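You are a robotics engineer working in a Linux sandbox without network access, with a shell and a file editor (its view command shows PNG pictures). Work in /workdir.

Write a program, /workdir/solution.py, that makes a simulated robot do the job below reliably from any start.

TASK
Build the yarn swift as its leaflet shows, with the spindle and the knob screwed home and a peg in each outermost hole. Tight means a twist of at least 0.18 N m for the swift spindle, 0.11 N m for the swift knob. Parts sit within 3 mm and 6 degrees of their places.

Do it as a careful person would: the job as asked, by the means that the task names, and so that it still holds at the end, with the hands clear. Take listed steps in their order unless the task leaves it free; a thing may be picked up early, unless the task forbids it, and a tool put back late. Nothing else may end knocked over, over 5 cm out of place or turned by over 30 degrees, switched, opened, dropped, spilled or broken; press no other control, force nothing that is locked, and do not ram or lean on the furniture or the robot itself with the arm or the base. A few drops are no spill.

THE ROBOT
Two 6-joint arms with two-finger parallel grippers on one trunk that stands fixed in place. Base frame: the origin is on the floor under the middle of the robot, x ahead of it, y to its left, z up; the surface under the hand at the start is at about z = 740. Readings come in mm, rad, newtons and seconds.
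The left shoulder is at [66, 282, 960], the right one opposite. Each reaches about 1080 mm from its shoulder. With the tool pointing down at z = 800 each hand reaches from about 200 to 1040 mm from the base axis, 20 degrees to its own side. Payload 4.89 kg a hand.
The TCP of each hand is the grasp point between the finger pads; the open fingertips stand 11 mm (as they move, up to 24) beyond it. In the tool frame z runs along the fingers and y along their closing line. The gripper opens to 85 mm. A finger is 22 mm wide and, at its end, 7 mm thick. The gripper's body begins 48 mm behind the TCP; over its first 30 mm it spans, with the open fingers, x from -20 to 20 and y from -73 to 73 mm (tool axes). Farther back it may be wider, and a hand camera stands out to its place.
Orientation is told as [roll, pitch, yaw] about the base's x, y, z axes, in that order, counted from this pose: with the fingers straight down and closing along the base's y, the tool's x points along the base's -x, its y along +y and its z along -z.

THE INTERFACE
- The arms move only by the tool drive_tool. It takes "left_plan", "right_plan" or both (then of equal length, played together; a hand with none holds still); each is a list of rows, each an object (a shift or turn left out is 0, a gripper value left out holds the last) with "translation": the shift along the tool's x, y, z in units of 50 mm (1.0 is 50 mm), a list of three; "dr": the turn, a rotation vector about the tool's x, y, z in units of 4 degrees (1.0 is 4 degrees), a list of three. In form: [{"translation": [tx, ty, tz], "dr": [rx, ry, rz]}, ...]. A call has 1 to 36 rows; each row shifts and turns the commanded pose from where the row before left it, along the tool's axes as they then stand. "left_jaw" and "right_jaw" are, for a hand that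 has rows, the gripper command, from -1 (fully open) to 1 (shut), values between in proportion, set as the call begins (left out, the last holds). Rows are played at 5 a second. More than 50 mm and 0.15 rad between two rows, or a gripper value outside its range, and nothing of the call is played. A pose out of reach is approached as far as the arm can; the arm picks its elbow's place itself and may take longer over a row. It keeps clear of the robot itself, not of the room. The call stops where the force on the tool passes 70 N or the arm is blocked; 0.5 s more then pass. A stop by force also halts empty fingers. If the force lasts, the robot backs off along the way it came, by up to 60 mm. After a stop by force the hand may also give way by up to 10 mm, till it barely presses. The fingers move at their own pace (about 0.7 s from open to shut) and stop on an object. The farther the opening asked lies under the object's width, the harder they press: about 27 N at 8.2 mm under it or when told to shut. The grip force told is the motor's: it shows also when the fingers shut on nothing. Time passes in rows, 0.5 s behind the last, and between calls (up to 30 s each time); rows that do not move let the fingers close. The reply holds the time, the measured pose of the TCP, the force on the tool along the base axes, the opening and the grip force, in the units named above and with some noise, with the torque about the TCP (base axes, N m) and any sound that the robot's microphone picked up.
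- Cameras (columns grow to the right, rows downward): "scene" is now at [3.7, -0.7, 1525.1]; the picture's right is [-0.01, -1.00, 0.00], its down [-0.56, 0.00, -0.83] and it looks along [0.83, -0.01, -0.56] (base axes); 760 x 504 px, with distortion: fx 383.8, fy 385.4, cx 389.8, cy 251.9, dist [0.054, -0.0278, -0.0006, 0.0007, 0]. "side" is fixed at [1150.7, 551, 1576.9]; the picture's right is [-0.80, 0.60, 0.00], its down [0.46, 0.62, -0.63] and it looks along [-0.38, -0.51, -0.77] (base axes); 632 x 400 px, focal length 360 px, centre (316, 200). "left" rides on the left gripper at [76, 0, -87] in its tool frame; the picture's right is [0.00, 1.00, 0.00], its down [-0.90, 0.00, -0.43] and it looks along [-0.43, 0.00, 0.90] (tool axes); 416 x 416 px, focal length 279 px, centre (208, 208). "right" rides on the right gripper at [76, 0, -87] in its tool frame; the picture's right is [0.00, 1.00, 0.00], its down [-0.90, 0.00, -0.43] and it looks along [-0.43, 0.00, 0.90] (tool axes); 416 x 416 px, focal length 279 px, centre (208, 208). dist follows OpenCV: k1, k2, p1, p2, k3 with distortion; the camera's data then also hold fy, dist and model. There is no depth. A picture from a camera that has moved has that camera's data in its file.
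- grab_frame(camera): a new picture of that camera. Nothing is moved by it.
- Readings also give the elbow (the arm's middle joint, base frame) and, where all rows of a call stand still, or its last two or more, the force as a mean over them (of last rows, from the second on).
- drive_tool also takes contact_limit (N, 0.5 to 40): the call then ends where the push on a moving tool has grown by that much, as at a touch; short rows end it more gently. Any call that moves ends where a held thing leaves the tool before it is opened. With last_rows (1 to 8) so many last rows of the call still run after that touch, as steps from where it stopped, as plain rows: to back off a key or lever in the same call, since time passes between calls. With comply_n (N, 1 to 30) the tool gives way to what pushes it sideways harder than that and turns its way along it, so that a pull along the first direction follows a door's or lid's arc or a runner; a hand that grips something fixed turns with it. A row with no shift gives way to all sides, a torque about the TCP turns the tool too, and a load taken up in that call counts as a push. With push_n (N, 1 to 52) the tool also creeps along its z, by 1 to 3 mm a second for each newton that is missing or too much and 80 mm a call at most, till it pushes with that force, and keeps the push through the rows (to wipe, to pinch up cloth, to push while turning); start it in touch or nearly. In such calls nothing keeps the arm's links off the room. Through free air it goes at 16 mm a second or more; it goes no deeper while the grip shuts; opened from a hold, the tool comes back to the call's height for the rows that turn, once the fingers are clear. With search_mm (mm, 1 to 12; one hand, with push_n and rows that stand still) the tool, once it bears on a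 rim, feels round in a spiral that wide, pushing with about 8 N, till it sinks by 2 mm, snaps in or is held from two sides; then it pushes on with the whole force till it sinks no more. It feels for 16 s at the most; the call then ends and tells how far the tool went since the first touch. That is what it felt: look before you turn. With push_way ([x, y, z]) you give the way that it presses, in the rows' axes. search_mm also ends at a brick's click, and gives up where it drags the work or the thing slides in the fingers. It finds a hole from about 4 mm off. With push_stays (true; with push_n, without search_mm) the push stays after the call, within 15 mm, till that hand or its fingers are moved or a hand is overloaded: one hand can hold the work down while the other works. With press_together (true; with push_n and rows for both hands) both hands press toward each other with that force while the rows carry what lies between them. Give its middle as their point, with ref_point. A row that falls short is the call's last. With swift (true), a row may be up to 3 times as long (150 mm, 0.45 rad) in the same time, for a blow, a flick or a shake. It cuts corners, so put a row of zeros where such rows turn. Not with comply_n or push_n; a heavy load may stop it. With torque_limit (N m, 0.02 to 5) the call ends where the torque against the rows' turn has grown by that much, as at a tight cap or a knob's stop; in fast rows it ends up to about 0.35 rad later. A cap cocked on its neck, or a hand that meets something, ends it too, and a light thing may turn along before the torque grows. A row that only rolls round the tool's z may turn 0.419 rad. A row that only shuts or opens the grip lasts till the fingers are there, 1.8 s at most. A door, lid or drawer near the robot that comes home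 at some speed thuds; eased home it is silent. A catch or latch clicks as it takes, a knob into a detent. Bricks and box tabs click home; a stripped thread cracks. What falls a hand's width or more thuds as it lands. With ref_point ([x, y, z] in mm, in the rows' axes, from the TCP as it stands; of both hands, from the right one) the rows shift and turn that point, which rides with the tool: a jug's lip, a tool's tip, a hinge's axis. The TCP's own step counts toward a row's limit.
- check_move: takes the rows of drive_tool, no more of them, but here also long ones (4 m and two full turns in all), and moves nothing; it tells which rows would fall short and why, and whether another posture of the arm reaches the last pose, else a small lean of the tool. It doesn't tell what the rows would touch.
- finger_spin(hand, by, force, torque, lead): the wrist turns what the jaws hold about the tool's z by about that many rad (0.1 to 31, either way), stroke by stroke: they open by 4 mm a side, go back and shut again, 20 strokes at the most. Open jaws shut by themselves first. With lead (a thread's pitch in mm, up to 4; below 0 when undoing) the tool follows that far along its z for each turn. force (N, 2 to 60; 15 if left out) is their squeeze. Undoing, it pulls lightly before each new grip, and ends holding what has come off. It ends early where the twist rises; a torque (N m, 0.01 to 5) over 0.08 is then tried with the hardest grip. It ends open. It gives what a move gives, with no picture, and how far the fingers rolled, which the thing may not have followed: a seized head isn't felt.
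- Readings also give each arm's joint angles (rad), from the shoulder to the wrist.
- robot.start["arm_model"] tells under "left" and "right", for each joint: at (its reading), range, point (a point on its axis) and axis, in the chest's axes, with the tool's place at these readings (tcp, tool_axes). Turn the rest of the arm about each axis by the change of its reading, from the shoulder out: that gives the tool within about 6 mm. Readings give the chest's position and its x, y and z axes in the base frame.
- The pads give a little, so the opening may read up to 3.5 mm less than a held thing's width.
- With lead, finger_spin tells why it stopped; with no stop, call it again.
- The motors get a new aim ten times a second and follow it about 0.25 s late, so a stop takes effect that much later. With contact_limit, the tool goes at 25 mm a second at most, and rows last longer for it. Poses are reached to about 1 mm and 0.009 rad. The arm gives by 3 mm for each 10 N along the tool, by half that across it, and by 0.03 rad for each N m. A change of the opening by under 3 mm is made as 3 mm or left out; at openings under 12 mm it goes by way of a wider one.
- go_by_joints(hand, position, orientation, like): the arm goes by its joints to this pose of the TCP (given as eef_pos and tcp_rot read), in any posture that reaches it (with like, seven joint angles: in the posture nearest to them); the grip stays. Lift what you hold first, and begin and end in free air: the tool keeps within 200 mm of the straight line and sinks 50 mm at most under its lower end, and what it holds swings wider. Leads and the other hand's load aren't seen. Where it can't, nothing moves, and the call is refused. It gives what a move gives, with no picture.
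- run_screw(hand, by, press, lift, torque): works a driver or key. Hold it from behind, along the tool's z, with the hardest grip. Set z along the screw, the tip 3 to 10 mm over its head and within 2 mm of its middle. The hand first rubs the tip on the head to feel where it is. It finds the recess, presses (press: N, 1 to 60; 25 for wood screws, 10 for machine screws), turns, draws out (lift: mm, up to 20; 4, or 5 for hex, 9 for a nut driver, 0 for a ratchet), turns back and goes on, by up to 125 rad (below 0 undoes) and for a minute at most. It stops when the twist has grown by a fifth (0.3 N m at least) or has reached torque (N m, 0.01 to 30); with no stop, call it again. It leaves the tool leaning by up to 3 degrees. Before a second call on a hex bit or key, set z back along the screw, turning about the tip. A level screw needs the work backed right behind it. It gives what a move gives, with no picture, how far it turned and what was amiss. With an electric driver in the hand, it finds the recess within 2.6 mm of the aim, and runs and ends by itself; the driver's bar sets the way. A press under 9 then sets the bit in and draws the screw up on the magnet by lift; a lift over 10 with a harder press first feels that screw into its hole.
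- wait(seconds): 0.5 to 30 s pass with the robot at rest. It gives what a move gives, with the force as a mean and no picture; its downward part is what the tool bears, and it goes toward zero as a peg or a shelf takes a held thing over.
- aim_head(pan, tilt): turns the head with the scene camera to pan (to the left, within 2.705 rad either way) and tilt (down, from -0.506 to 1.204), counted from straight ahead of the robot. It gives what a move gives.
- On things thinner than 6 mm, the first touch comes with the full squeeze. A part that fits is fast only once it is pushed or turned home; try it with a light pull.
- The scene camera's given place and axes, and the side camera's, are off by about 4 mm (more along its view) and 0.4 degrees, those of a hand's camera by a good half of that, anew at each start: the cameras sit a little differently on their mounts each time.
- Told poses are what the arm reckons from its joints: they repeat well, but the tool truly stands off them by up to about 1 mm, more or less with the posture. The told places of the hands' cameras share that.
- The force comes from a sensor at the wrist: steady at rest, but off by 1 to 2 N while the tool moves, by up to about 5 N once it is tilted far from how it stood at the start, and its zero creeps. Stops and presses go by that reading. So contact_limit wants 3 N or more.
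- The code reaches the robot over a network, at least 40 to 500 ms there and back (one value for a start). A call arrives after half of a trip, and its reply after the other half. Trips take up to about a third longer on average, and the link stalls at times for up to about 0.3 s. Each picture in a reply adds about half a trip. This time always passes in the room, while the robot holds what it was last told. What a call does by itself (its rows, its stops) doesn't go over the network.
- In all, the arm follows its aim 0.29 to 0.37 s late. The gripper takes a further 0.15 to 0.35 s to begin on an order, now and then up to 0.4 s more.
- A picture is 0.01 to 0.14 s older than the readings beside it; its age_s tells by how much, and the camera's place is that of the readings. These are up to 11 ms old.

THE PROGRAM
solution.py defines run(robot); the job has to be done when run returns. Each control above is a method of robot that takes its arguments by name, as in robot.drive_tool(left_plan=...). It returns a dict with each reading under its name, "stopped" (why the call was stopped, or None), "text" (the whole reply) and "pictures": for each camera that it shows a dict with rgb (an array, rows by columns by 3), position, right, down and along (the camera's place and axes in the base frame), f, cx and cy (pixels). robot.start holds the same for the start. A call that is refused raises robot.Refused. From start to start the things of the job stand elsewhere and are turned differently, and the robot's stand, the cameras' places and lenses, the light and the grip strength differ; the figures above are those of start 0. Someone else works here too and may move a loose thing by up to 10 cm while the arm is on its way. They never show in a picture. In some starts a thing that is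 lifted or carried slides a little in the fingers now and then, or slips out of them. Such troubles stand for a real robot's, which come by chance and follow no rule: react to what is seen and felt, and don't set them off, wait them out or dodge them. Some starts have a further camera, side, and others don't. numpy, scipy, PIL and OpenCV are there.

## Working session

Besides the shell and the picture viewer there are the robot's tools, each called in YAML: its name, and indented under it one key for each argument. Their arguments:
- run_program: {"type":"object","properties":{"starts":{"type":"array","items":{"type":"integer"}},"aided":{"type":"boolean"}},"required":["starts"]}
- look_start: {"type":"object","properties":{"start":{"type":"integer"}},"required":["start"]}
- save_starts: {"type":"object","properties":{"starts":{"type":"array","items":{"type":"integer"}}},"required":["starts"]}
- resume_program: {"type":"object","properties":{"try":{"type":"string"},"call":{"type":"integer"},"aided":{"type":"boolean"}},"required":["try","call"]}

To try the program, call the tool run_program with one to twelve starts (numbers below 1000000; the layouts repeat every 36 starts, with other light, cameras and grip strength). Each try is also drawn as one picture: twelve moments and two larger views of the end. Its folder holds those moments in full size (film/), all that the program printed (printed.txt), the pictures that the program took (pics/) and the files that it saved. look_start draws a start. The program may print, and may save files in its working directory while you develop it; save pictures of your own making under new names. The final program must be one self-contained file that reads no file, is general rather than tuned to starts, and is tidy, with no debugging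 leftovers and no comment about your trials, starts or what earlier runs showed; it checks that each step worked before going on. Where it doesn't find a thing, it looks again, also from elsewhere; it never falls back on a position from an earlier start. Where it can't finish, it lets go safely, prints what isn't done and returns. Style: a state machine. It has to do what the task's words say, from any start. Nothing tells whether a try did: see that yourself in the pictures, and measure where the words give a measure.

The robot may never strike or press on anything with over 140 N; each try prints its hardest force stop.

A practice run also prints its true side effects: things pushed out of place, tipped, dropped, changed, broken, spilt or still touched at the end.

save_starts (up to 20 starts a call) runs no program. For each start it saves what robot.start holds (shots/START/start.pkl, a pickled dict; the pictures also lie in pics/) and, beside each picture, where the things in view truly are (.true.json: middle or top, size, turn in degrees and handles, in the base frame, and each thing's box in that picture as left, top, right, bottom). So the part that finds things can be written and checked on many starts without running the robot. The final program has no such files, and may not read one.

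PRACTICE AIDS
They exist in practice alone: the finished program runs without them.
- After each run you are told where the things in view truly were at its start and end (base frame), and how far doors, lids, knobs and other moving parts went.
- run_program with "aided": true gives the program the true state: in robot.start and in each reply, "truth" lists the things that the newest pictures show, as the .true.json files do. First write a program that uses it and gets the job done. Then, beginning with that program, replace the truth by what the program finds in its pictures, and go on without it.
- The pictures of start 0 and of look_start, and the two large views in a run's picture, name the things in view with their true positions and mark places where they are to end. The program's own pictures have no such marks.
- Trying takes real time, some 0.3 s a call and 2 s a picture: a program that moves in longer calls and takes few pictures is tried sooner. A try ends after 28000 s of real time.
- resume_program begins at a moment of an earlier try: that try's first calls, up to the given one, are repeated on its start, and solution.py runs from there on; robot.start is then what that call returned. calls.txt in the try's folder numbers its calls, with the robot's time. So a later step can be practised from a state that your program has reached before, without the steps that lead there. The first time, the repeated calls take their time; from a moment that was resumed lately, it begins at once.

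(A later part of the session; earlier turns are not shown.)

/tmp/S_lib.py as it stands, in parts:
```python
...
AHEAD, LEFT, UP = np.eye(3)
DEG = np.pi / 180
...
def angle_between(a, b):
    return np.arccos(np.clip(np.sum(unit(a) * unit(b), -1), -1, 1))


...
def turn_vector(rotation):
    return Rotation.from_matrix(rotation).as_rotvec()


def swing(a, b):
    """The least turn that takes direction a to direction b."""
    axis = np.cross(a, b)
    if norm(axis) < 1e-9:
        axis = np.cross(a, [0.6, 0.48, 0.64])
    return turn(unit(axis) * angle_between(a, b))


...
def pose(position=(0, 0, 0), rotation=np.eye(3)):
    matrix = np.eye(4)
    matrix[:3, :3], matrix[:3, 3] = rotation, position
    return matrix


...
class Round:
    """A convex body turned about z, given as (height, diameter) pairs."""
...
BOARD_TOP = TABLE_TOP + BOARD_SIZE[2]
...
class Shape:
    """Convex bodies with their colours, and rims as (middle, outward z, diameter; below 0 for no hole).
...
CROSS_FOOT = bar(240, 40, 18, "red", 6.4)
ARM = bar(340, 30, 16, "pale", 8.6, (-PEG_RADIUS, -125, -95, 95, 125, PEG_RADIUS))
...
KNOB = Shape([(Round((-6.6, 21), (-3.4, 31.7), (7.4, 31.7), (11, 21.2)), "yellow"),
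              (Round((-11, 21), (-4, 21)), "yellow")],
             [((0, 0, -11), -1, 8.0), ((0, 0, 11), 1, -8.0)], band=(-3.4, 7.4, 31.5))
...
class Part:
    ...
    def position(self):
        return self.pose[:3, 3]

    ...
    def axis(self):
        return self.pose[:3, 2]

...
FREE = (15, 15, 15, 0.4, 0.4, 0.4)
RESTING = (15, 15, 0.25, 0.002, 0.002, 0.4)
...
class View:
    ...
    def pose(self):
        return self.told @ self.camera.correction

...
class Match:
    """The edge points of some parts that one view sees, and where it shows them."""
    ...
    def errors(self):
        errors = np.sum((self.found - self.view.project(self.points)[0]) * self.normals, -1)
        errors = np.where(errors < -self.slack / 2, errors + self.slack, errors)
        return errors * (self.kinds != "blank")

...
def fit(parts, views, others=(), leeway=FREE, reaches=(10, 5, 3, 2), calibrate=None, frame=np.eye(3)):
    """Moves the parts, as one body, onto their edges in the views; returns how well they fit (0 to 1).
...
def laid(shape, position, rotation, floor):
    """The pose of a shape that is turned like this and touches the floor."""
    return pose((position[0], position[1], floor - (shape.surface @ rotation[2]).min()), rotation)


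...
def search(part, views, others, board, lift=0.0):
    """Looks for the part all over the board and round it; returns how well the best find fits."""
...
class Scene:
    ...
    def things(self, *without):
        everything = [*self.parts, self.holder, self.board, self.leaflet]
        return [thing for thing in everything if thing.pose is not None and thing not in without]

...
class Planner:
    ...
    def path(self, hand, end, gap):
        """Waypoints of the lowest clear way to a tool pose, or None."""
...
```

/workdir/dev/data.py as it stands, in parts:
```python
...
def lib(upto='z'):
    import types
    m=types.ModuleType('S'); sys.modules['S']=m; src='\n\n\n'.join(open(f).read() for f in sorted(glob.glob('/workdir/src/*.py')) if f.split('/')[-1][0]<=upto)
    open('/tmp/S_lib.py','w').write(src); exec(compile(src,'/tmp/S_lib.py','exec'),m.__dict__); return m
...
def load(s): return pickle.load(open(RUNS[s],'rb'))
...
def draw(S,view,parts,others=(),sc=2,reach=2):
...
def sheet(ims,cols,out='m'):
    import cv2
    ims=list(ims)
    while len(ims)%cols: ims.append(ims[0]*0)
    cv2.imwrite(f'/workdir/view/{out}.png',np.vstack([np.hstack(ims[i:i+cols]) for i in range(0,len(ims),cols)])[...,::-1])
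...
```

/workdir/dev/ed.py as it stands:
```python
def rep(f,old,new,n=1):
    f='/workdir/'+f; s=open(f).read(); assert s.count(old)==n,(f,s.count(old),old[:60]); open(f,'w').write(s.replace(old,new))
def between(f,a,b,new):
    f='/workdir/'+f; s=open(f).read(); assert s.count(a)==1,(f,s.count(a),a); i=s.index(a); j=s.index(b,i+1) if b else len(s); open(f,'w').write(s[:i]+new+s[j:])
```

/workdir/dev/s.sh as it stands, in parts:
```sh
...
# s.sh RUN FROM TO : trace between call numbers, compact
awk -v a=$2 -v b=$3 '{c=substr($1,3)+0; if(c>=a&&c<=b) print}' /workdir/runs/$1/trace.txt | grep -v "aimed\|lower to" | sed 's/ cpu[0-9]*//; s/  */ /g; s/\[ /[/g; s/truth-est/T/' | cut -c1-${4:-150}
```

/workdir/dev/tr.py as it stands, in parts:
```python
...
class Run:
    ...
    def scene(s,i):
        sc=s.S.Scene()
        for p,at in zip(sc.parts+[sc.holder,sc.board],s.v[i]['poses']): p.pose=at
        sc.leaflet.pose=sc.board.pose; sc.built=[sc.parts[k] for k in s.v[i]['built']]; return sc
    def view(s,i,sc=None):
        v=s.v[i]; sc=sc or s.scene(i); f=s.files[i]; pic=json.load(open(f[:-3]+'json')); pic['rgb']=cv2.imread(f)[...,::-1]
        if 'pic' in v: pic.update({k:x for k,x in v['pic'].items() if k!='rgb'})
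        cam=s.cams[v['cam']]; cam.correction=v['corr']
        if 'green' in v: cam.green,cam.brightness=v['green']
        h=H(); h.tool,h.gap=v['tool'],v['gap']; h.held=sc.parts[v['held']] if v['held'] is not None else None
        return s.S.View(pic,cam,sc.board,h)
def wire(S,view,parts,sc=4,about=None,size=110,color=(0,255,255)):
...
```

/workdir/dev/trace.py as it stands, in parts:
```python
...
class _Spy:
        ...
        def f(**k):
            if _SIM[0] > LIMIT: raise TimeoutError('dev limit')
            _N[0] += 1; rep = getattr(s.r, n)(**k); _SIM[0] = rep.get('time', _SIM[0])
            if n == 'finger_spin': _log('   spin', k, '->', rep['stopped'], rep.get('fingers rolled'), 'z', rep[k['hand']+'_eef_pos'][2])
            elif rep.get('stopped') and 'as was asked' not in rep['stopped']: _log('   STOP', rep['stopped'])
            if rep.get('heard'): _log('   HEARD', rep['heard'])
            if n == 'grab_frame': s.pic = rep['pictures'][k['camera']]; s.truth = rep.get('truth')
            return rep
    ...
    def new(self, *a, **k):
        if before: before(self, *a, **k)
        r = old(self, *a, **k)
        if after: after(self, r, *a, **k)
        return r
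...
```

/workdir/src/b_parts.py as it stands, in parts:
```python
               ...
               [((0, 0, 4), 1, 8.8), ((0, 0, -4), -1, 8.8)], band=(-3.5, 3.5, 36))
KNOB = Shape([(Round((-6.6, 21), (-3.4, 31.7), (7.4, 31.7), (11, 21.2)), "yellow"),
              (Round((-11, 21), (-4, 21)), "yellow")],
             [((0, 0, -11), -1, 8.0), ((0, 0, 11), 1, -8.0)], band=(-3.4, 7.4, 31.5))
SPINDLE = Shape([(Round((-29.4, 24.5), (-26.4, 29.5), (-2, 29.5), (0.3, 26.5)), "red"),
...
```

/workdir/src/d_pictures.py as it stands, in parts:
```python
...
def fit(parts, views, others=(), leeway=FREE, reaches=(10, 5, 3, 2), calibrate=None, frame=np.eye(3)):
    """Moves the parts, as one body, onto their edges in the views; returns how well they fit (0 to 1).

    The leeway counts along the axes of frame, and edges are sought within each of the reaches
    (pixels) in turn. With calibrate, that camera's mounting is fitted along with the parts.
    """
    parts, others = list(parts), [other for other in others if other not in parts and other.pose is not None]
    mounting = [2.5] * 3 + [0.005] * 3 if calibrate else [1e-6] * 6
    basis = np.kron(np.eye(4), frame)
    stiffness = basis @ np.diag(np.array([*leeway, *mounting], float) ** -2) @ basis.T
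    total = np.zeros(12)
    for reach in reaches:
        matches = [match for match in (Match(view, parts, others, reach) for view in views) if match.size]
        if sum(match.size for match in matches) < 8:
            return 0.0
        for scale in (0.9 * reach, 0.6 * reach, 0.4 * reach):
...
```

```bash
cd /workdir
cat > dev/t_cal3.py <<'E'
import sys,time; sys.path.insert(0,'/workdir/dev')
from data import *; from tr import *
S=lib(); np.set_printoptions(precision=1,suppress=True,linewidth=170)
globals().update({k:v for k,v in S.__dict__.items() if not k.startswith('__')})
for d in sorted(glob.glob('/workdir/runs/%s_*'%sys.argv[1]),key=lambda f:int(f.split('start')[1])):
  r=Run(S,d.split('/')[-1]); board=r.scene(19).board
  for cam,shapes in(('left',(ARM,CROSS_FOOT)),('right',(CROSS_FOOT,ARM))):
    I=[i for i,v in enumerate(r.v) if v['cam']==cam and v['state']=='SURVEY']; V=[r.view(i) for i in I[:9]]; C=r.cams[cam]; old=r.v[[i for i,v in enumerate(r.v) if v['cam']==cam][-1]]['corr']; C.correction=np.eye(4)
    t=Part('bar',shapes[0]); s0=search(t,V[:4],[],board); z0=t.position[2]; tilt=angle_between(t.axis,UP)/DEG
    t.pose=laid(t.shape,t.position,swing(t.axis,UP*np.sign(t.axis[2]))@t.pose[:3,:3],BOARD_TOP)
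    s=fit([t],V[4:],(),RESTING,(10,8,5,3,2,2),C); new=C.correction
    res=[]
    for i,v in enumerate(r.v[:-1]):
        if v['cam']==cam==r.v[i+1]['cam'] and v['state'] in('FOOT','CROSS_FOOT','LOWER_ARM','UPPER_ARM') and v['held'] is None and r.v[i+1]['held'] is None and r.v[i-1]['state']!=v['state']:
            sc=r.scene(i+2); W=[r.view(i,sc),r.view(i+1,sc)]; C.correction=new
            p={'FOOT':sc.foot,'CROSS_FOOT':sc.cross_foot}.get(v['state']) or max([a for a in sc.arms if a not in sc.built],key=lambda a:a.axis[2])
            q=fit([p],W,sc.things(sc.board,sc.leaflet),FREE,(8,5,3,2)); res.append('%.1f/%.2f'%(p.position[2]-749-p.shape.size[2]/2,q))
    print(d.split('_')[-1],cam,'s0 %.2f z %.0f tilt %.0f s %.2f'%(s0,z0,tilt,s),'old',old[:3,3],'new',new[:3,3],turn_vector(new[:3,:3])/DEG,res)
E
python dev/t_cal3.py 020
```

```text
start0 left s0 0.96 z 756 tilt 180 s 0.95 old [-0.5 -1.8 -2.6] new [-0.9 -1.1 -2.7] [-0.1 -0.   0.3] ['-1.5/0.75', '-0.1/0.93', '-0.1/0.96']
start0 right s0 0.97 z 758 tilt 180 s 0.96 old [-1.2  0.6 -0.4] new [-1.2  0.7 -0.7] [-0.   0.1  0.1] ['0.4/0.84']
start1 left s0 0.94 z 758 tilt 0 s 0.94 old [1.4 0.5 1.4] new [1.4 0.3 1.9] [ 0.   0.1 -0. ] ['0.4/0.96', '0.0/0.91', '1.5/0.93']
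start1 right s0 0.93 z 757 tilt 180 s 0.92 old [ 0.4 -1.1 -2.8] new [ 0.4 -0.9 -3.3] [-0.3 -0.2  0.1] ['0.1/0.82']
start2 left s0 0.94 z 761 tilt 0 s 0.95 old [0.1 1.4 0.7] new [ 0.2 -0.3  4.3] [-0.  0. -0.] ['-0.8/0.84', '0.4/0.90']
start2 right s0 0.97 z 758 tilt 180 s 0.92 old [ 1.  -0.8 -0.8] new [ 1.  -0.7 -1. ] [-0.2  0.  -0.2] ['1.2/0.84']
start3 left s0 0.97 z 760 tilt 180 s 0.95 old [-2.1  1.3  3.1] new [-2.1  0.1  5.7] [-0.3  0.1 -0.1] []
start3 right s0 0.96 z 758 tilt 180 s 0.95 old [ 0.7 -1.  -1.6] new [ 0.7 -0.9 -1.7] [-0.1 -0.   0. ] ['-0.7/0.85', '0.3/0.98']
start5 left s0 0.86 z 751 tilt 2 s 0.95 old [-1.9 -3.1 -1.9] new [-1.9 -0.7 -6.7] [ 0.1 -0.   0.1] []
start5 right s0 0.99 z 758 tilt 180 s 0.95 old [ 1.1 -0.1  0.1] new [ 1.1  0.  -0.2] [-0.2  0.   0.1] ['-0.1/0.87']
start10 left s0 0.94 z 764 tilt 178 s 0.96 old [0.3 1.4 0.2] new [ 0.3 -1.6  3.9] [ 0.2  0.1 -0. ] []
start10 right s0 0.98 z 758 tilt 180 s 0.96 old [-0.8  0.6  0.5] new [-0.8  0.4  0.7] [0.2 0.2 0.1] ['-0.3/0.85']
start12 left s0 0.94 z 757 tilt 0 s 0.95 old [ 2.7 -1.5  0.1] new [ 2.7 -1.6  0.3] [0.1 0.1 0.2] ['0.2/0.86', '0.1/0.76']
start12 right s0 0.91 z 757 tilt 180 s 0.86 old [ 0.  -2.9 -6. ] new [ 0.  -2.7 -6.6] [-0.2  0.2  0.2] []
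start13 left s0 0.91 z 757 tilt 180 s 0.94 old [ 0.3  0.4 -1. ] new [ 0.3  0.5 -1.2] [ 0.2 -0.1  0.3] ['0.2/0.83', '-0.2/0.92', '0.3/0.90']
start13 right s0 0.96 z 758 tilt 180 s 0.93 old [ 0.5  0.8 -0.5] new [ 0.5  0.8 -0.7] [-0.1  0.4 -0. ] ['0.0/0.86']
start19 left s0 0.94 z 758 tilt 0 s 0.96 old [-1.7 -1.3  1.2] new [-1.7 -1.5  1.7] [-0.1 -0.  -0.1] ['0.3/0.88', '0.3/0.94', '0.1/0.94']
start19 right s0 0.98 z 758 tilt 180 s 0.94 old [-0.  -0.5 -1.7] new [-0.  -0.4 -1.9] [ 0.1  0.  -0.1] ['-1.0/0.81']
start27 left s0 0.95 z 756 tilt 180 s 0.94 old [ 0.7  0.5 -4.1] new [ 0.7  0.9 -4.8] [-0.  -0.2  0. ] ['-0.0/0.90', '-0.5/0.93']
start27 right s0 0.95 z 757 tilt 180 s 0.93 old [-0.7 -1.4 -2.8] new [-0.7 -1.2 -3.2] [-0.2 -0.1  0.1] ['-0.5/0.85', '-0.3/0.80']
```

```bash
cd /workdir && python - <<'E'
import sys; sys.path.insert(0,'dev')
from ed import *
rep('src/d_pictures.py','mounting = [2.5] * 3 + [0.005] * 3','mounting = [2, 2, 5] + [0.005] * 3')
E
cat > /tmp/h.py <<'E'
import sys,time; sys.path.insert(0,'dev')
from data import *; from tr import *
S=lib(); np.set_printoptions(precision=1,suppress=True,linewidth=160)
globals().update({k:v for k,v in S.__dict__.items() if not k.startswith('__')})
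r=Run(S,'020_start1'); sc=r.scene(127); V=[r.view(i,sc) for i in (124,125,126,127)]; k=sc.knob
k.pose=laid(KNOB,k.position,swing(k.axis,k.axis*[1,1,0])@k.pose[:3,:3],749); k.pose[2,3]=764.3
print(fit([k],V,(),RESTING),k.position,[t['centre'] for t in r.v[125]['truth'] if 'knob' in t['name']])
ims=[wire(S,v,[k],5,k.position,76) for v in V]
r=Run(S,'020_start13'); sc=r.scene(80); V=[r.view(i,sc) for i in (77,78,79,80)]; k=sc.knob
print(fit([k],V,(),RESTING),k.position)
ims+=[wire(S,v,[k],5,k.position,76) for v in V]
sheet(ims,4)
E
python /tmp/h.py
```

```text
0.7083396237458454 [666.8 174.7 765. ] [[669.0, 175.0, 764.0]]
0.9095013941988068 [736.1 330.3 760.5]
```

View /workdir/view/m.png

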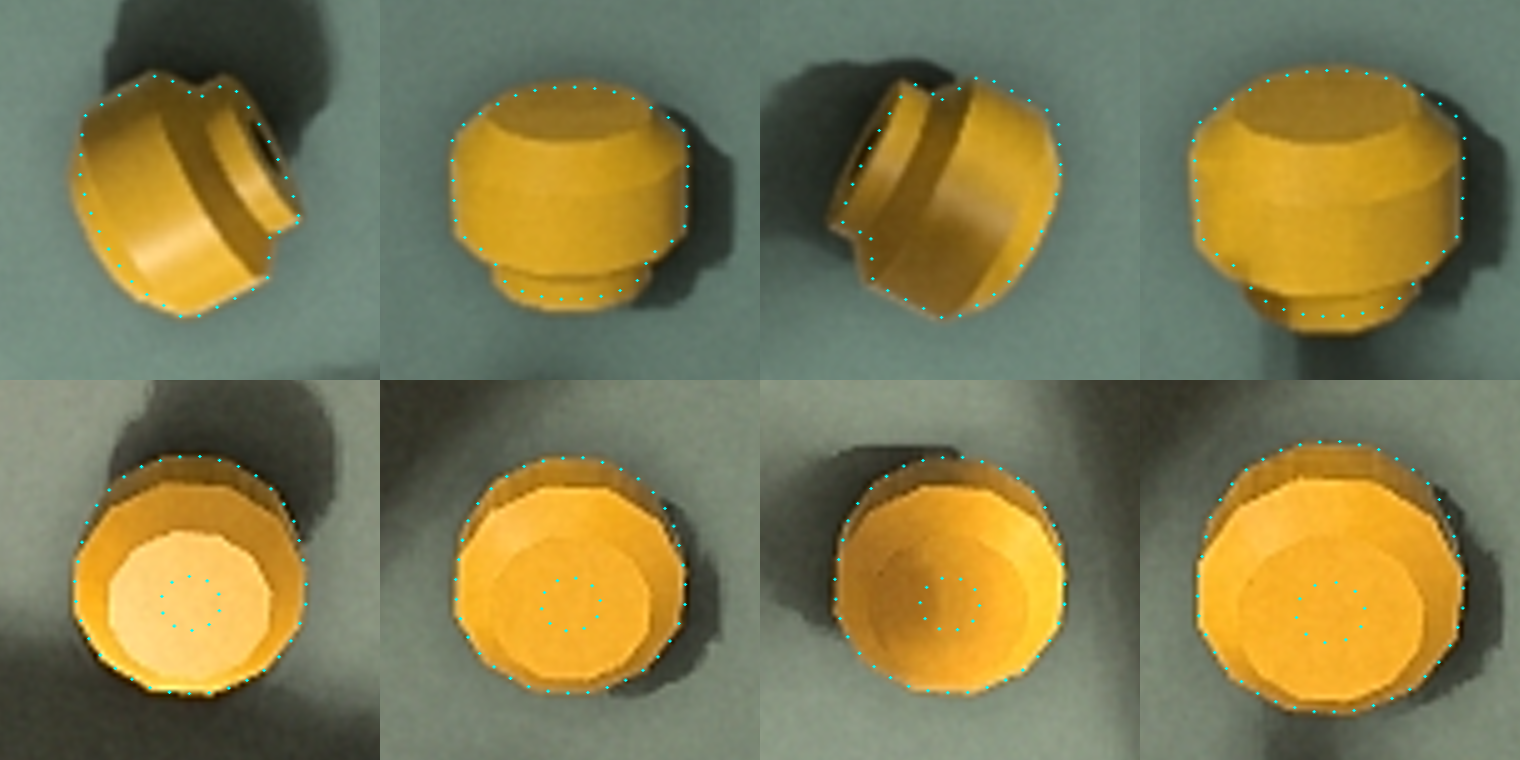

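```bash
cd /workdir && python - <<'E'
import glob,json,collections
D=collections.defaultdict(lambda: collections.defaultdict(set))
for s in range(36):
    for f in glob.glob(f'shots/{s}/pics/*.true.json'):
        for t in json.load(open(f))['things']: D[t['name']][tuple(t['size'])].add(s)
for n,d in D.items():
    if any(k in n for k in ('swift','peg','washer','foot')): print(n,{k:len(v) for k,v in d.items()})
import pickle
d=pickle.load(open('runs/020_start1/trace.pkl','rb'))
for i in (95,125,127): print([t for t in d['views'][i]['truth'] if 'knob' in t['name']])
d=pickle.load(open('runs/020_start13/trace.pkl','rb'))
for i in (78,84): print([t for t in d['views'][i]['truth'] if 'knob' in t['name']])
E
```

```text
swift foot {(240.0, 40.0, 18.0): 36}
cross foot {(240.0, 40.0, 18.0): 36}
nylon washer {(36.0, 36.0, 8.0): 36}
swift arm {(340.0, 30.0, 16.0): 36}
yarn peg {(14.0, 14.0, 99.0): 36}
swift spindle {(30.0, 30.0, 89.0): 36}
swift knob {(32.0, 32.0, 22.0): 36}
peg holder {(48.0, 250.0, 22.0): 35}
yarn swift project board {(760.0, 360.0, 9.0): 34}
[{'name': 'swift knob', 'centre': [594.0, -75.0, 755.0], 'size': [32.0, 32.0, 22.0], 'yaw': -84.0, 'tilt': 90, 'foot_top_z': [736.0, 775.0]}]
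[{'name': 'swift knob', 'centre': [669.0, 175.0, 764.0], 'size': [32.0, 32.0, 22.0], 'yaw': -89.0, 'tilt': 90, 'foot_top_z': [745.0, 784.0]}]
[{'name': 'swift knob', 'centre': [669.0, 175.0, 764.0], 'size': [32.0, 32.0, 22.0], 'yaw': -89.0, 'tilt': 90, 'foot_top_z': [745.0, 784.0]}]
[{'name': 'swift knob', 'centre': [736.0, 331.0, 760.0], 'size': [32.0, 32.0, 22.0], 'yaw': 11.0, 'tilt': 0, 'foot_top_z': [749.0, 771.0]}]
[{'name': 'swift knob', 'centre': [741.0, 210.0, 847.0], 'size': [32.0, 32.0, 22.0], 'yaw': 5.0, 'tilt': 0, 'foot_top_z': [836.0, 858.0]}]
```

```bash
cd /workdir && cat > /tmp/h.py <<'E'
import sys,time; sys.path.insert(0,'dev')
from data import *; from tr import *
from scipy.optimize import minimize
S=lib(); np.set_printoptions(precision=1,suppress=True,linewidth=160)
globals().update({k:v for k,v in S.__dict__.items() if not k.startswith('__')})
G=[]
r=Run(S,'020_start1')
for a,b,z in ((124,127,764.4),(110,113,764.4),(129,132,764.4)):
    sc=r.scene(b); V=[r.view(i,sc) for i in range(a,b+1)]; k=sc.knob
    k.pose=laid(KNOB,k.position,swing(k.axis,k.axis*[1,1,0])@k.pose[:3,:3],749); k.pose[2,3]=z; G.append((k.pose,V))
for n in ('020_start13','020_start0','020_start19','020_start27'):
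    r=Run(S,n); b=[i for i,v in enumerate(r.v) if v['held']==11][0]-1; sc=r.scene(b); at=sc.knob.pose.copy(); at[2,3]=760; G.append((at,[r.view(i,sc) for i in range(b-3,b+1)]))
def shape(p):
    z1,z2,z3,z4,d0,d1,d2=p
    return Shape([(Round((z1,d0),(z2,d1),(z3,d1),(z4,d2)),"yellow"),(Round((-11,d0),(-4,d0)),"yellow")],[((0,0,-11),-1,8.0),((0,0,z4),1,-8.0)],band=(z2,z3,31.5))
def cost(p,show=False):
    sh=shape(p); tot=0
    for at,V in G:
        k=Part('k',sh,at); s=fit([k],V,(),(5,5,0.2,.002,.002,.2),(4,3))
        e=np.concatenate([m.errors()[m.kinds=='outer'] for m in (Match(v,[k],[],3) for v in V)]); tot+=np.mean(np.log1p((e/0.7)**2))
        if show: print('%.2f rms %.2f mean %.2f'%(s,np.sqrt(np.mean(np.minimum(e**2,4))),e.mean()),k.position,k.axis)
    return tot
p=np.array([-6.6,-3.4,7.4,13.5,21,31.7,21.2]); t=time.time(); print(cost(np.array([-6.6,-3.4,7.4,11,21,31.7,21.2]),True),time.time()-t)
res=minimize(cost,p,method='Nelder-Mead',options=dict(maxfev=260,initial_simplex=np.vstack([p,p+np.eye(7)*0.8]))); print(res.x,cost(res.x,True))
E
python /tmp/h.py
```

```text
0.70 rms 1.22 mean 0.55 [667.  174.7 765.1] [-1.  0.  0.]
0.69 rms 1.22 mean 0.56 [667.2 177.5 765.2] [-1.  0. -0.]
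0.70 rms 1.17 mean 0.53 [666.6 175.8 765.1] [-1.  0. -0.]
0.88 rms 0.70 mean -0.28 [736.1 330.3 760.4] [-0. -0.  1.]
0.86 rms 0.77 mean -0.42 [ 759.8 -194.1  760.7] [ 0. -0.  1.]
0.81 rms 0.74 mean -0.31 [630.6 152.5 760.8] [0. 0. 1.]
0.79 rms 0.74 mean -0.36 [705.3  39.3 759.2] [-0.  0.  1.]
5.552370774718242 0.2586643695831299
0.86 rms 0.81 mean -0.19 [668.3 174.7 765.3] [-1. -0.  0.]
0.87 rms 0.77 mean -0.19 [668.6 177.4 765.4] [-1. -0.  0.]
0.87 rms 0.78 mean -0.25 [668.1 175.7 765.5] [-1.  0. -0.]
0.89 rms 0.68 mean -0.23 [736.1 330.3 760.1] [ 0. -0.  1.]
0.89 rms 0.75 mean -0.37 [ 759.8 -194.1  760.5] [ 0. -0.  1.]
0.83 rms 0.71 mean -0.23 [630.6 152.5 760.6] [0. 0. 1.]
0.80 rms 0.76 mean -0.28 [705.3  39.3 759. ] [-0.  0.  1.]
[-7.3 -3.   7.8 13.3 21.4 31.6 21.6] 3.8660070345738666
```

```bash
cd /workdir && python - <<'E'
import sys; sys.path.insert(0,'dev')
from ed import *
rep('src/b_parts.py','''KNOB = Shape([(Round((-6.6, 21), (-3.4, 31.7), (7.4, 31.7), (11, 21.2)), "yellow"),
              (Round((-11, 21), (-4, 21)), "yellow")],
             [((0, 0, -11), -1, 8.0), ((0, 0, 11), 1, -8.0)], band=(-3.4, 7.4, 31.5))''','''KNOB = Shape([(Round((-7.3, 21.3), (-3, 31.4), (7.8, 31.4), (13.3, 21.5)), "yellow"),
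              (Round((-11, 21.3), (-4, 21.3)), "yellow")],
             [((0, 0, -11), -1, 8.0), ((0, 0, 13.3), 1, -8.0)], band=(-3, 7.8, 31.4))''')
E
cat > /tmp/h.py <<'E'
import sys,time; sys.path.insert(0,'dev')
from data import *; from tr import *
S=lib(); np.set_printoptions(precision=1,suppress=True,linewidth=160)
globals().update({k:v for k,v in S.__dict__.items() if not k.startswith('__')})
ims=[]
for n,I in (('020_start0',(58,60,62,66)),('020_start13',(32,34,36,38))):
  r=Run(S,n)
  for i in I:
    sc=r.scene(i+1 if r.v[i]['held'] is None and r.v[i+1]['held'] is None else i); v=r.view(i,sc); k=sc.spindle
    ims.append(wire(S,v,[k]+([sc.cross_foot] if r.v[i]['held'] else []),2,k.position,190))
sheet(ims,4)
E
python /tmp/h.py
```

```text
(no output)
```

View /workdir/view/m.png

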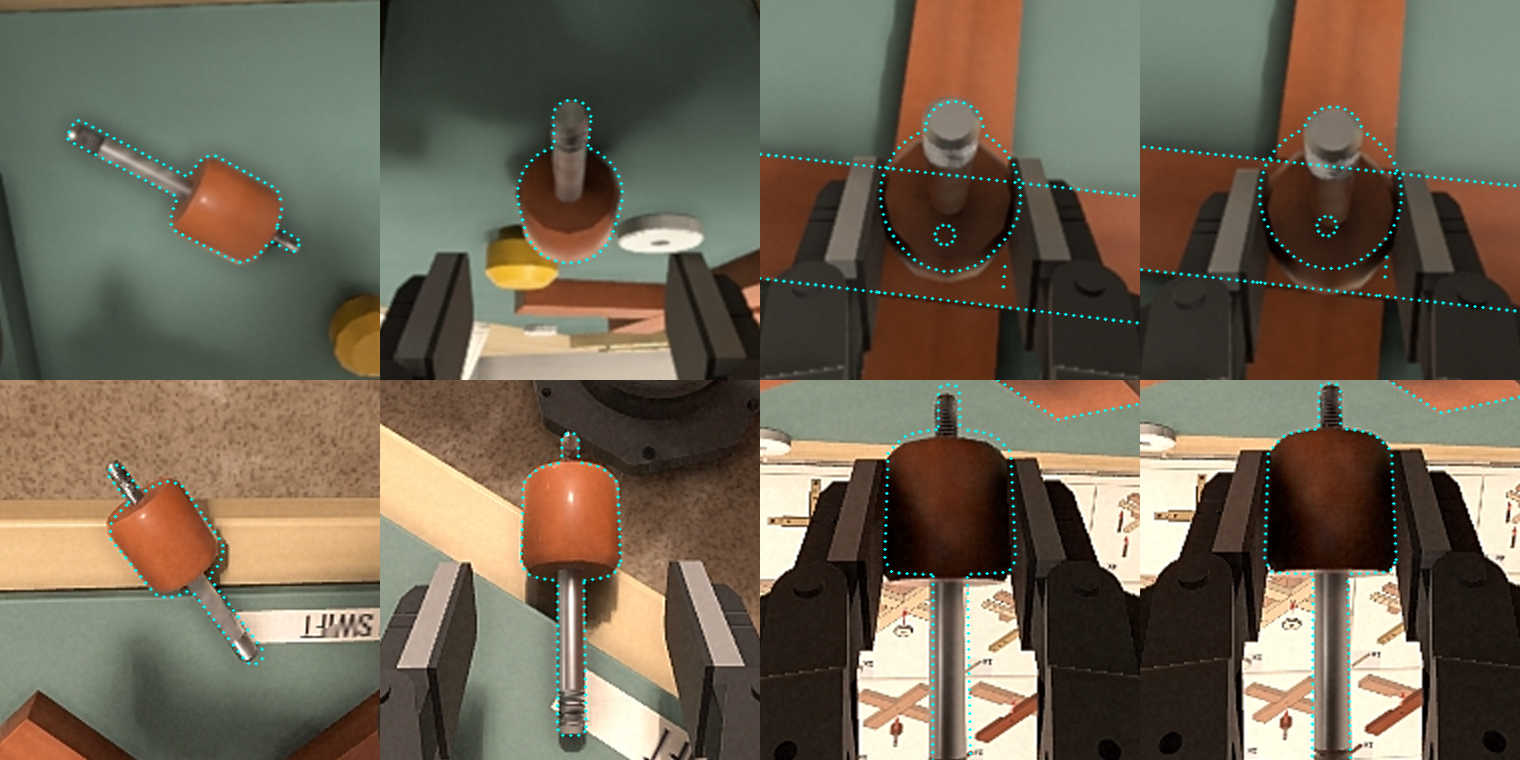

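```bash
cd /workdir && grep -h -A1 "search_mm" runs/0*/printed.txt | cut -c1-520 | head -12; grep -h "STOP\|HEARD" runs/020_*/trace.txt runs/019*/trace.txt | sed 's/^\[[^]]*\] *//; s/row [0-9]*/row N/' | sort | uniq -c | sort -rn | cut -c1-200
```

```text
still{'push_n': 12, 'search_mm': 3} r [739.8, 134.0, 790.2] [0.1 0.3 6.4] F [-6.8, -0.3, 9.2] M [-0.09, 0.21, 0.03] gap 40.1 27.1 t 59.7 the right tool went since the first touch: [-4.3, 7.5, 0.1]
  TRUTH [('swift foot', [739.0, 133.0, 758.0], -83.0, 0), ('cross foot', [740.0, 134.0, 765.0], 7.0, 177)]
--
still{'push_n': 12, 'search_mm': 3} r [740.5, 137.6, 790.2] [0.1 0.1 6.6] F [-4.9, 2.3, 6.9] M [0.04, 0.02, -0.11] gap 40.1 26.6 t 82.5 the right tool went since the first touch: [-0.6, 4.3, -0.7]
  TRUTH [('swift foot', [738.0, 137.0, 758.0], -84.0, 0), ('cross foot', [741.0, 138.0, 765.0], 7.0, 176)]
--
still{'push_n': 12, 'search_mm': 3} r [735.3, 136.9, 789.9] [ 0.1 -0.2  6.5] F [0.6, -1.7, 6.6] M [0.01, 0.1, 0.09] gap 40.1 26.3 t 105.1 the right tool went since the first touch: [-2.0, 0.4, -1.7]
  TRUTH [('swift foot', [735.0, 137.0, 758.0], -83.0, 0), ('cross foot', [736.0, 137.0, 765.0], 7.0, 177)]
--
still{'push_n': 12, 'search_mm': 3} r [735.6, 132.3, 789.4] [-2.8 -0.8  7.1] F [-0.4, 0.2, 1.0] M [-0.07, -0.08, 0.03] gap 40.1 26.6 t 115.1 the right tool went since the first touch: [-2.0, -2.0, -9.4] | stopped in row 5 (right hand): it sank and bears again, or is held from two sides; the commanded pose is now the measured one
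  TRUTH [('swift foot', [735.0, 137.0, 758.0], -83.0, 0), ('cross foot', [736.0, 131.0, 766.0], 7.0, 176)]
     18 STOP stopped in row N (right hand): the arm was blocked (forearm on something outside); the commanded pose is now the measured one
      3 STOP stopped in row N (right hand): the held thing left the tool; the commanded pose is now the measured one
```

```bash
cd /workdir && T(){ awk "/$2/{f=1} f" runs/020_start$1/trace.txt | sed 's/ cpu[0-9]*//; s/  */ /g; s/\[ /[/g; s/truth-est/T/' | grep -v "survey\|aimed\|picked" | cut -c1-170 | head -$3; }; T 12 "== CLEAR_SITE" 48 | grep -v "lower to"; echo;  T 27 "== UPPER_WASHER" 46 | grep -v "lower to\|swift 0"
```

```text
[c41 v18 t67] == CLEAR_SITE
[c41 v18 t67] site [767.9 133. 758.3] tilt0.2 yaw135.7 ['arm']
[c45 v20 t97] located arm [776.5 122.2 756.6] tilt0.0 yaw93.2 | T [0.5 0.8 0.4] tilt0 yaw93.0
[c45 v20 t97] put aside arm
[c45 v20 t97] pick arm left lean0 cost3.0 open46 grip [0. 0. 18.7] goal [800.4 -66.5 757. ] tilt0.0 yaw180.0
[c54 v22 t122] grip change [0.2 1. -0.2] [0. -0.1 0. ] score 0.88 | T [2. -0.6 -0.1] tilt0 yaw-180.0
[c58 v22 t129] == FOOT
[c63 v24 t138] located swift foot [848.8 115.2 758.3] tilt0.0 yaw90.7 | T [0.2 -1.2 -0.3] tilt0 yaw-89.0
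[c63 v24 t138] pick swift foot left lean0 cost0.6 open56 grip [0. 0. 16.5] goal [767.9 133. 758.3] tilt0.2 yaw135.7
[c71 v26 t158] grip change [1.4 0.2 0.1] [0. -0.1 0. ] score 0.78 | T [1.7 -1.9 0.5] tilt1 yaw-44.0
[c80 v28 t175] located swift foot [768.1 132.6 758. ] tilt0.0 yaw135.5 | T [0.9 -1.6 0. ] tilt0 yaw-44.0
[c80 v28 t175] == CROSS_FOOT
[c84 v30 t185] located cross foot [836.5 -139.2 758. ] tilt180.0 yaw0.3 | T [6.5 -0.8 0. ] tilt180 yaw0.0
[c84 v30 t185] put aside cross foot
[c92 v33 t207] located spindle [742.2 -167.3 781. ] tilt45.0 yaw96.3 | T [0.8 1.3 1. ] tilt45 yaw34.0
[c92 v33 t207] put aside spindle
[c92 v33 t207] pick spindle right lean45 cost4.0 open46 grip [12.1 0. 8.1] goal [779.6 -6.8 763.8] tilt90.0 yaw180.0
[c100 v35 t230] grip change [0.2 1. -0. ] [0.2 -0.6 0.2] score 0.72 | T [-0.6 0.2 1.1] tilt90 yaw89.0
[c109 v37 t248] located cross foot [841.7 -140.8 757.7] tilt180.0 yaw0.4 | T [1.3 0.8 0.3] tilt180 yaw0.0
[c109 v37 t248] pick cross foot right lean0 cost2.9 open56 grip [-35. 0. 18.5] goal [768.1 132.6 763.5] tilt180.0 yaw45.5
[c119 v40 t266] grip change [-0.1 0.2 0.2] [0. -0.2 0.1] score 0.92 | T [1. 1.5 -0. ] tilt180 yaw45.0
[c119 v40 t266] swift 0.89 [768. 130.3 757.5] tilt0.1 yaw135.5 | T [1. 0.7 0.5] tilt0 yaw-44.0
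[c128 v42 t280] grip change [0.1 -0.1 -0.2] [-0. 0.1 0.1] score 0.91 | T [0.4 1.1 0.2] tilt180 yaw46.0
[c128 v42 t280] swift 0.92 [768.1 130.5 757.6] tilt0.2 yaw135.4 | T [0.9 1.5 0.4] tilt0 yaw-44.0
[c148 v44 t317] swift 0.95 [767.1 130.9 757.5] tilt0.1 yaw135.3 | T [0.9 1.1 0.5] tilt0 yaw-45.0
[c148 v44 t317] height_in_seat cross foot -0.6 | T [-0.1 1.5 0.4] tilt0 yaw-45.0
[c148 v44 t317] == SPINDLE
[c154 v47 t330] located spindle [778.9 -6.1 762.5] tilt90.1 yaw86.6 | T [0.1 1.1 0.5] tilt90 yaw89.0
[c154 v47 t330] pick spindle left lean45 cost2.8 open46 grip [10.3 0. 8. ] goal [767.1 131. 802. ] tilt0.1 yaw-119.7
[c157 v48 t342] SETBACK the spindle is not where it was
[c177 v56 t371] swift 0.91 [767.3 131.6 757. ] tilt0.1 yaw135.2 | T [0.7 0.4 1. ] tilt0 yaw-45.0
[c177 v56 t371] == SPINDLE
[c183 v59 t386] located spindle [778.8 -6.1 762.5] tilt90.5 yaw-89.6 | T [0.2 1.1 0.5] tilt90 yaw89.0
[c183 v59 t386] pick spindle left lean45 cost2.8 open46 grip [10.3 0. 8. ] goal [767.2 131.7 801.5] tilt0.1 yaw-89.8
[c186 v60 t398] SETBACK the spindle is not where it was
[c206 v68 t427] swift 0.92 [767.3 131.8 756.8] tilt0.0 yaw135.2 | T [0.7 0.2 1.2] tilt0 yaw-45.0
[c206 v68 t427] == SPINDLE
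[c212 v71 t442] located spindle [779. -6. 762.3] tilt89.8 yaw-90.9 | T [-0. 1. 0.7] tilt90 yaw89.0
[c212 v71 t442] pick spindle left lean45 cost2.8 open46 grip [10.3 0. 8. ] goal [767.3 131.8 801.3] tilt0.0 yaw-74.8
[c215 v72 t455] SETBACK the spindle is not where it was

[c289 v82 t697] == UPPER_WASHER
[c293 v84 t709] located washer [783.7 521.2 741.9] tilt0.4 yaw24.4 | T [1.3 -0.2 2.1] tilt0 yaw-1.0
[c293 v84 t709] put aside washer
[c293 v84 t709] SETBACK the fingers cannot get at the washer
[c315 v92 t748] == UPPER_WASHER
[c320 v94 t760] located washer [783.8 521.1 741.8] tilt2.0 yaw-115.8 | T [1.2 -0.1 2.2] tilt0 yaw-1.0
[c320 v94 t760] put aside washer
[c320 v94 t760] SETBACK the fingers cannot get at the washer
[c339 v102 t796] == UPPER_WASHER
[c344 v104 t810] located washer [783.9 521.1 741.8] tilt1.2 yaw169.9 | T [1.1 -0.1 2.2] tilt0 yaw-1.0
[c344 v104 t810] put aside washer
[c344 v104 t810] SETBACK the fingers cannot get at the washer
[c363 v112 t848] == UPPER_WASHER
[c368 v114 t860] located washer [783.9 521.3 741.8] tilt1.6 yaw-125.1 | T [1.1 -0.3 2.2] tilt0 yaw-1.0
[c368 v114 t860] put aside washer
[c368 v114 t860] SETBACK the fingers cannot get at the washer
[c387 v122 t896] == UPPER_WASHER
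[c392 v124 t908] located washer [783.9 520.9 743.4] tilt0.0 yaw-128.4 | T [1.1 0.1 0.6] tilt0 yaw-1.0
[c392 v124 t908] pick washer left lean0 cost2.1 open52 grip [0. 0. 22.5] goal [786.8 141. 823.1] tilt0.5 yaw-164.8
[c402 v127 t930] grip change [0.2 0.8 0.2] [-0. 0.5 -0. ] score 0.78 | T [1.7 0.3 1. ] tilt0 yaw-37.0
[c409 v129 t940] grip change [0.1 -0.4 0. ] [0. -0.5 -0. ] score 0.78 | T [2.1 -0.1 0.7] tilt0 yaw-37.0
[c429 v131 t973] height_in_seat washer -0.9 | T [1.7 -1. 1.9] tilt0 yaw-37.0
[c429 v131 t973] == KNOB
[c435 v134 t984] located knob [705.4 39.3 759.1] tilt0.0 yaw59.8 | T [0.6 -0.3 0.9] tilt0 yaw7.0
[c435 v134 t984] pick knob left lean0 cost0.2 open48 grip [0. 0. 20.] goal [786.4 142. 846.2] tilt0.4 yaw75.0
[c445 v137 t1004] grip change [-1.5 0.1 3.1] [0. 0.6 0. ] score 0.77 | T [-0.2 0.6 4.2] tilt0 yaw23.0
[c448 v137 t1032] spin {'hand': 'left', 'by': 6.283185307179586, 'lead': 1.25, 'torque': 0.17} -> the grip shut on nothing 2.269 z 868.0
[c454 v139 t1041] height_in_seat knob None | T [-13.3 -26.3 -14.2] tilt4 yaw160.0
[c454 v139 t1041] SETBACK the knob does not sit right
```

```bash
cd /workdir && grep -h "located cross\|located swift\|located arm" runs/020_*/trace.txt | sed 's/.*located//; s/  */ /g; s/\[ /[/g; s/tilt.*est/T/; s/tilt.*//' | awk '{printf "%s;", $0} END{print ""}' | cut -c1-2600; cat > /tmp/h.py <<'E'
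import sys,time; sys.path.insert(0,'dev')
from data import *; from tr import *
S=lib(); np.set_printoptions(precision=1,suppress=True,linewidth=160)
globals().update({k:v for k,v in S.__dict__.items() if not k.startswith('__')})
ims=[]
for n in ('020_start0','020_start12'):
  r=Run(S,n); a=[i for i,v in enumerate(r.v) if v['state']=='CROSS_FOOT'][0]; sc=r.scene(a+2)
  for i in (a,a+1): ims.append(draw(S,r.view(i,sc),[sc.cross_foot],[],2)[:700:,40:-40])
sheet([cv2.resize(i,None,fx=.8,fy=.8,interpolation=cv2.INTER_AREA) for i in ims],2)
E
sed -i 's/^import sys,time/import cv2,sys,time/' /tmp/h.py; python /tmp/h.py
```

```text
 swift foot [744.5 126.9 758.1] T [0.5 -0.9 -0.1] ; swift foot [724.9 81.7 757.9] T [0.1 0.3 0.1] ; cross foot [802.8 -183.6 758. ] T [-6.8 1.6 0. ] ; cross foot [731. 63.2 774.2] T [-0. -1.2 -0.2] ; arm [780.2 326.3 756.9] T [-0.2 0.7 0.1] ; arm [778. 401.4 756.9] T [0. 0.6 0.1] ; swift foot [732. 107.3 758. ] T [0. 0.7 -0. ] ; swift foot [739.5 58.9 758.1] T [1.5 0.1 -0.1] ; cross foot [797. -175. 758.4] T [2. -0. -0.4] ; arm [779.2 334.8 757.1] T [1.8 -0.8 -0.1] ; arm [776.7 409.4 757.2] T [1.3 -0.4 -0.2] ; swift foot [668. 69.8 757.9] T [0. 1.2 0.1] ; swift foot [667.8 69.8 758. ] T [0.2 1.2 -0. ] ; swift foot [668. 70.1 758. ] T [0. 0.9 -0. ] ; swift foot [668.1 70. 758.1] T [-0.1 1. -0.1] ; swift foot [667.9 69.9 758.1] T [0.1 1.1 -0.1] ; swift foot [667.9 70. 758.1] T [0.1 1. -0.1] ; swift foot [668.1 69.9 758.3] T [-0.1 1.1 -0.3] ; swift foot [668. 70. 758.1] T [0. 1. -0.1] ; arm [776.5 122.2 756.6] T [0.5 0.8 0.4] ; swift foot [848.8 115.2 758.3] T [0.2 -1.2 -0.3] ; swift foot [768.1 132.6 758. ] T [0.9 -1.6 0. ] ; cross foot [836.5 -139.2 758. ] T [6.5 -0.8 0. ] ; cross foot [841.7 -140.8 757.7] T [1.3 0.8 0.3] ; swift foot [801.9 169.8 757.9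] T [-0.9 -0.8 0.1] ; swift foot [742. 208.3 757.9] T [0. 0.7 0.1] ; cross foot [785.5 15.7 758.1] T [0.5 1.3 -0.1] ; arm [774.8 526.4 756.9] T [0.2 0.6 0.1] ; arm [773.6 601.4 757. ] T [0.4 0.6 0. ] ; swift foot [603.3 -19.5 756.9] T [-0.3 0.5 0.1] ; swift foot [739.8 93.2 758.4] T [-0.8 0.8 -0.4] ; cross foot [784.4 -133.8 758. ] T [-0.4 1.8 -0. ] ; arm [795.8 376.8 757.9] T [0.2 1.2 -0.9] ; arm [797.8 452. 757.1] T [-0.8 1. -0.1] ; swift foot [817.1 67.3 757.8] T [-2.1 1.7 0.2] ; swift foot [838.8 163.5 758. ] T [-1.8 0.5 0. ] ; cross foot [842.4 -182.3 758.1] T [0.6 -0.7 -0.1] ; arm [850.8 327.1 761.5] T [0.2 -0.1 -4.5] ; arm [851. 329.3 761.7] T [-0. 0.7 -4.7] ; arm [851. 330.8 760.8] T [-0. 0.2 -3.8] ; arm [851.2 332.9 761.4] T [-0.2 0.1 -4.4] ; arm [851.2 335. 761.4] T [-0.2 0. -4.4] ; arm [851.4 336.5 761.5] T [-0.4 0.5 -4.5] ; arm [851.3 336.5 761.6] T [-0.3 0.5 -4.6] ; arm [851.3 337.7 761.2] T [-0.3 0.3 -4.2] ; swift foot [820.9 169.1 757.9] T [-0.9 0.9 0.1] ; swift foot [785. 140.4 757.9] T [2. -0.4 0.1] ; cross foot [835.6 -135.8 757.9] T [-0.6 0.8 0.1] ; cross foot [817.5 -77.9 757.7] T [-0.5 0.9 0.3] ; arm [833.9 376. 756.9] T [2.1 -1. 0.1] ; arm [834.2 451.1 756.8] T [1.8 -1.1 0.2] ; swift foot [742.5 -44. 757.8] T [0.5 1. 0.2] ; swift foot [714.6 7.2 757.8] T [0.4 0.8 0.2] ; cross foot [786.3 -167.9 758. ] T [-0.3 0.9 0. ] ; swift foot [800.3 104.6 757.8] T [-0.3 0.4 0.2] ; swift foot [800.
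```

View /workdir/view/m.png

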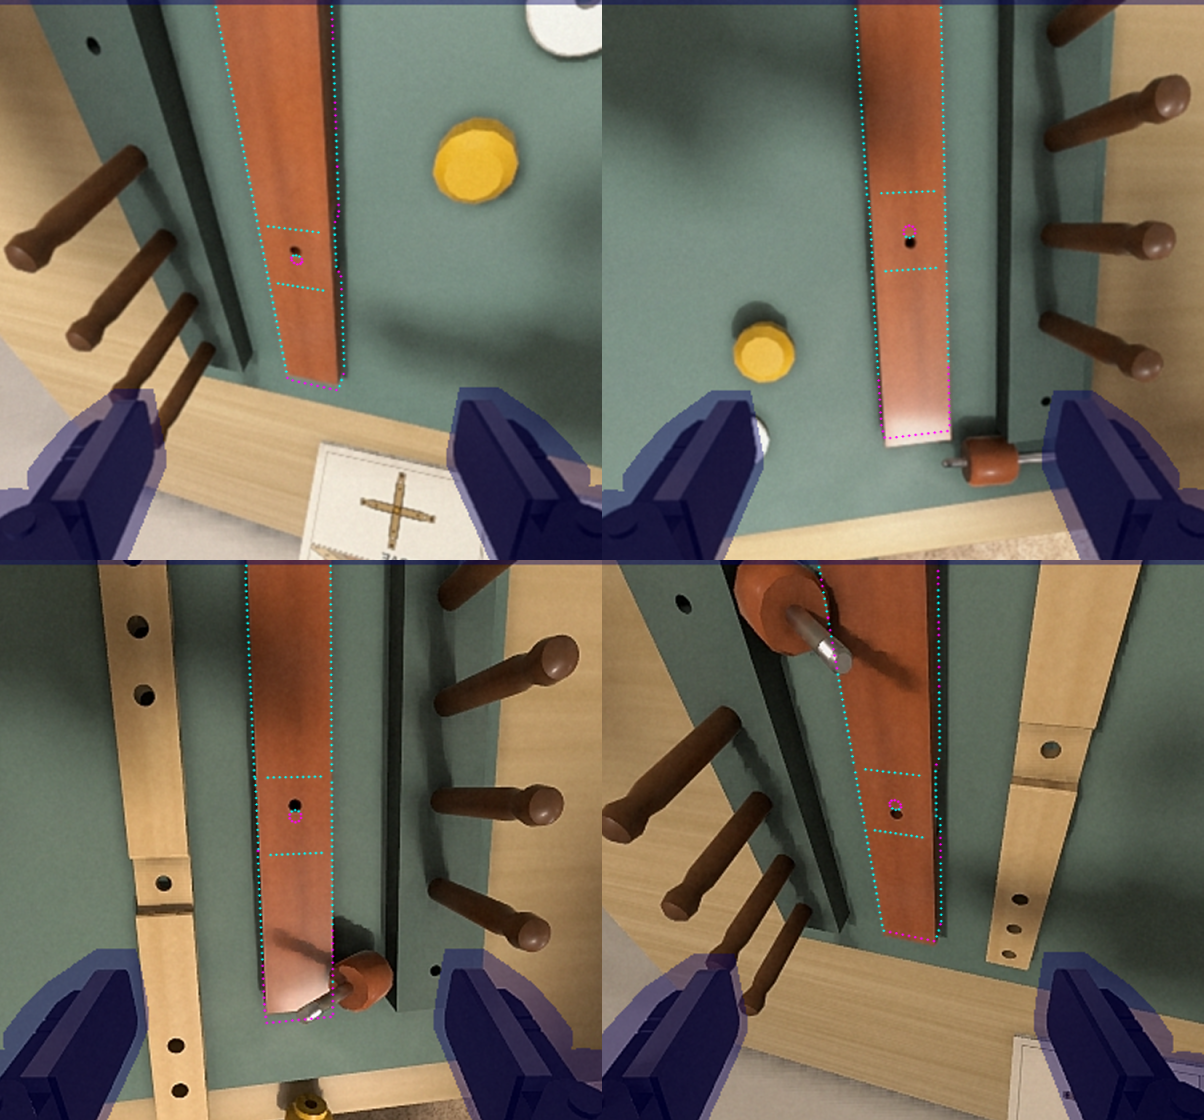

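```bash
cd /workdir && grep -h -B4 "no clear way" runs/020_*/trace.txt | sed 's/ cpu[0-9]*//; s/  */ /g; s/\[ /[/g; s/truth-est/T/' | cut -c1-190; grep -h -B3 -A3 "slipped" runs/020_start{0,27}/trace.txt | sed 's/ cpu[0-9]*//; s/  */ /g; s/\[ /[/g; s/truth-est/T/' | cut -c1-250; awk '/== LOWER_ARM/{f=1} /== UPPER_ARM/{f=0} f' runs/020_start27/trace.txt | grep "grip ch\|swift 0\|height"| sed 's/ cpu[0-9]*//; s/  */ /g; s/\[ /[/g; s/truth-est/T/' | cut -c1-150
```

```text
[c559 v160 t1460] located peg [725.2 -137.6 756. ] tilt90.3 yaw-90.2 | T [-1.2 -0.4 -0. ] tilt90 yaw90.0
[c559 v160 t1460] put aside peg
[c559 v160 t1460] pick peg right lean-90 cost1.6 open30 grip [12. 0. 23.8] goal [704. -136.1 756.6] tilt90.0 yaw-90.0
[c565 v161 t1478] picked gap 13.5
[c565 v161 t1478] SETBACK there is no clear way for the right hand
[c682 v205 t1631] pick peg right lean-8 cost0.7 open30 grip [1.7 0. 22.7] goal [790.5 -13. 855.6] tilt0.2 yaw167.4
[c688 v206 t1644] picked gap 13.6
[c689 v206 t1647] STOP stopped in row 11 (right hand): the held thing left the tool; the commanded pose is now the measured one
[c689 v206 t1647] SETBACK the peg slipped out of the fingers
[c691 v206 t1652] Traceback (most recent call last):
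 File "solution.py", line 1752, in run
 self.state = getattr(self, "do_" + self.state.name.lower())()
--
 return self.follow(tools, **options)
 ~~~~~~~~~~~^^^^^^^^^^^^^^^^^^
 File "solution.py", line 413, in follow
 raise Setback(f"the {part.name} slipped out of the fingers", part)
<run_path>.Setback: the peg slipped out of the fingers

During handling of the above exception, another exception occurred:

[c213 v69 t566] grip change [0.7 0.7 0.1] [0. 0. -0.1] score 0.83 | T [3.1 0.3 -0. ] tilt0 yaw15.0
[c213 v69 t566] swift 0.72 [785.5 141.9 756.7] tilt0.1 yaw-165.0 | T [1.5 -0.9 1.3] tilt0 yaw15.0
[c220 v71 t575] grip change [-0.6 0.2 -0.1] [-0. -0. 0.] score 0.82 | T [3.2 -0.3 0.2] tilt0 yaw15.0
[c220 v71 t575] swift 0.75 [785.5 141.9 756.7] tilt0.1 yaw-165.0 | T [1.5 -0.9 1.3] tilt0 yaw15.0
[c242 v73 t606] grip change [0.2 -0.1 0.1] [0. 0.1 0. ] score 0.82 | T [2.8 -0.6 -0.1] tilt0 yaw15.0
[c242 v73 t606] swift 0.77 [785.4 141.8 756.8] tilt0.2 yaw-165.0 | T [1.6 -0.8 1.2] tilt0 yaw15.0
[c265 v75 t646] swift 0.80 [785.7 141.8 756.7] tilt0.2 yaw-165.1 | T [1.3 -0.8 1.3] tilt0 yaw15.0
[c265 v75 t646] height_in_seat arm 0.1 | T [1.6 -0.7 1.2] tilt0 yaw15.0
```

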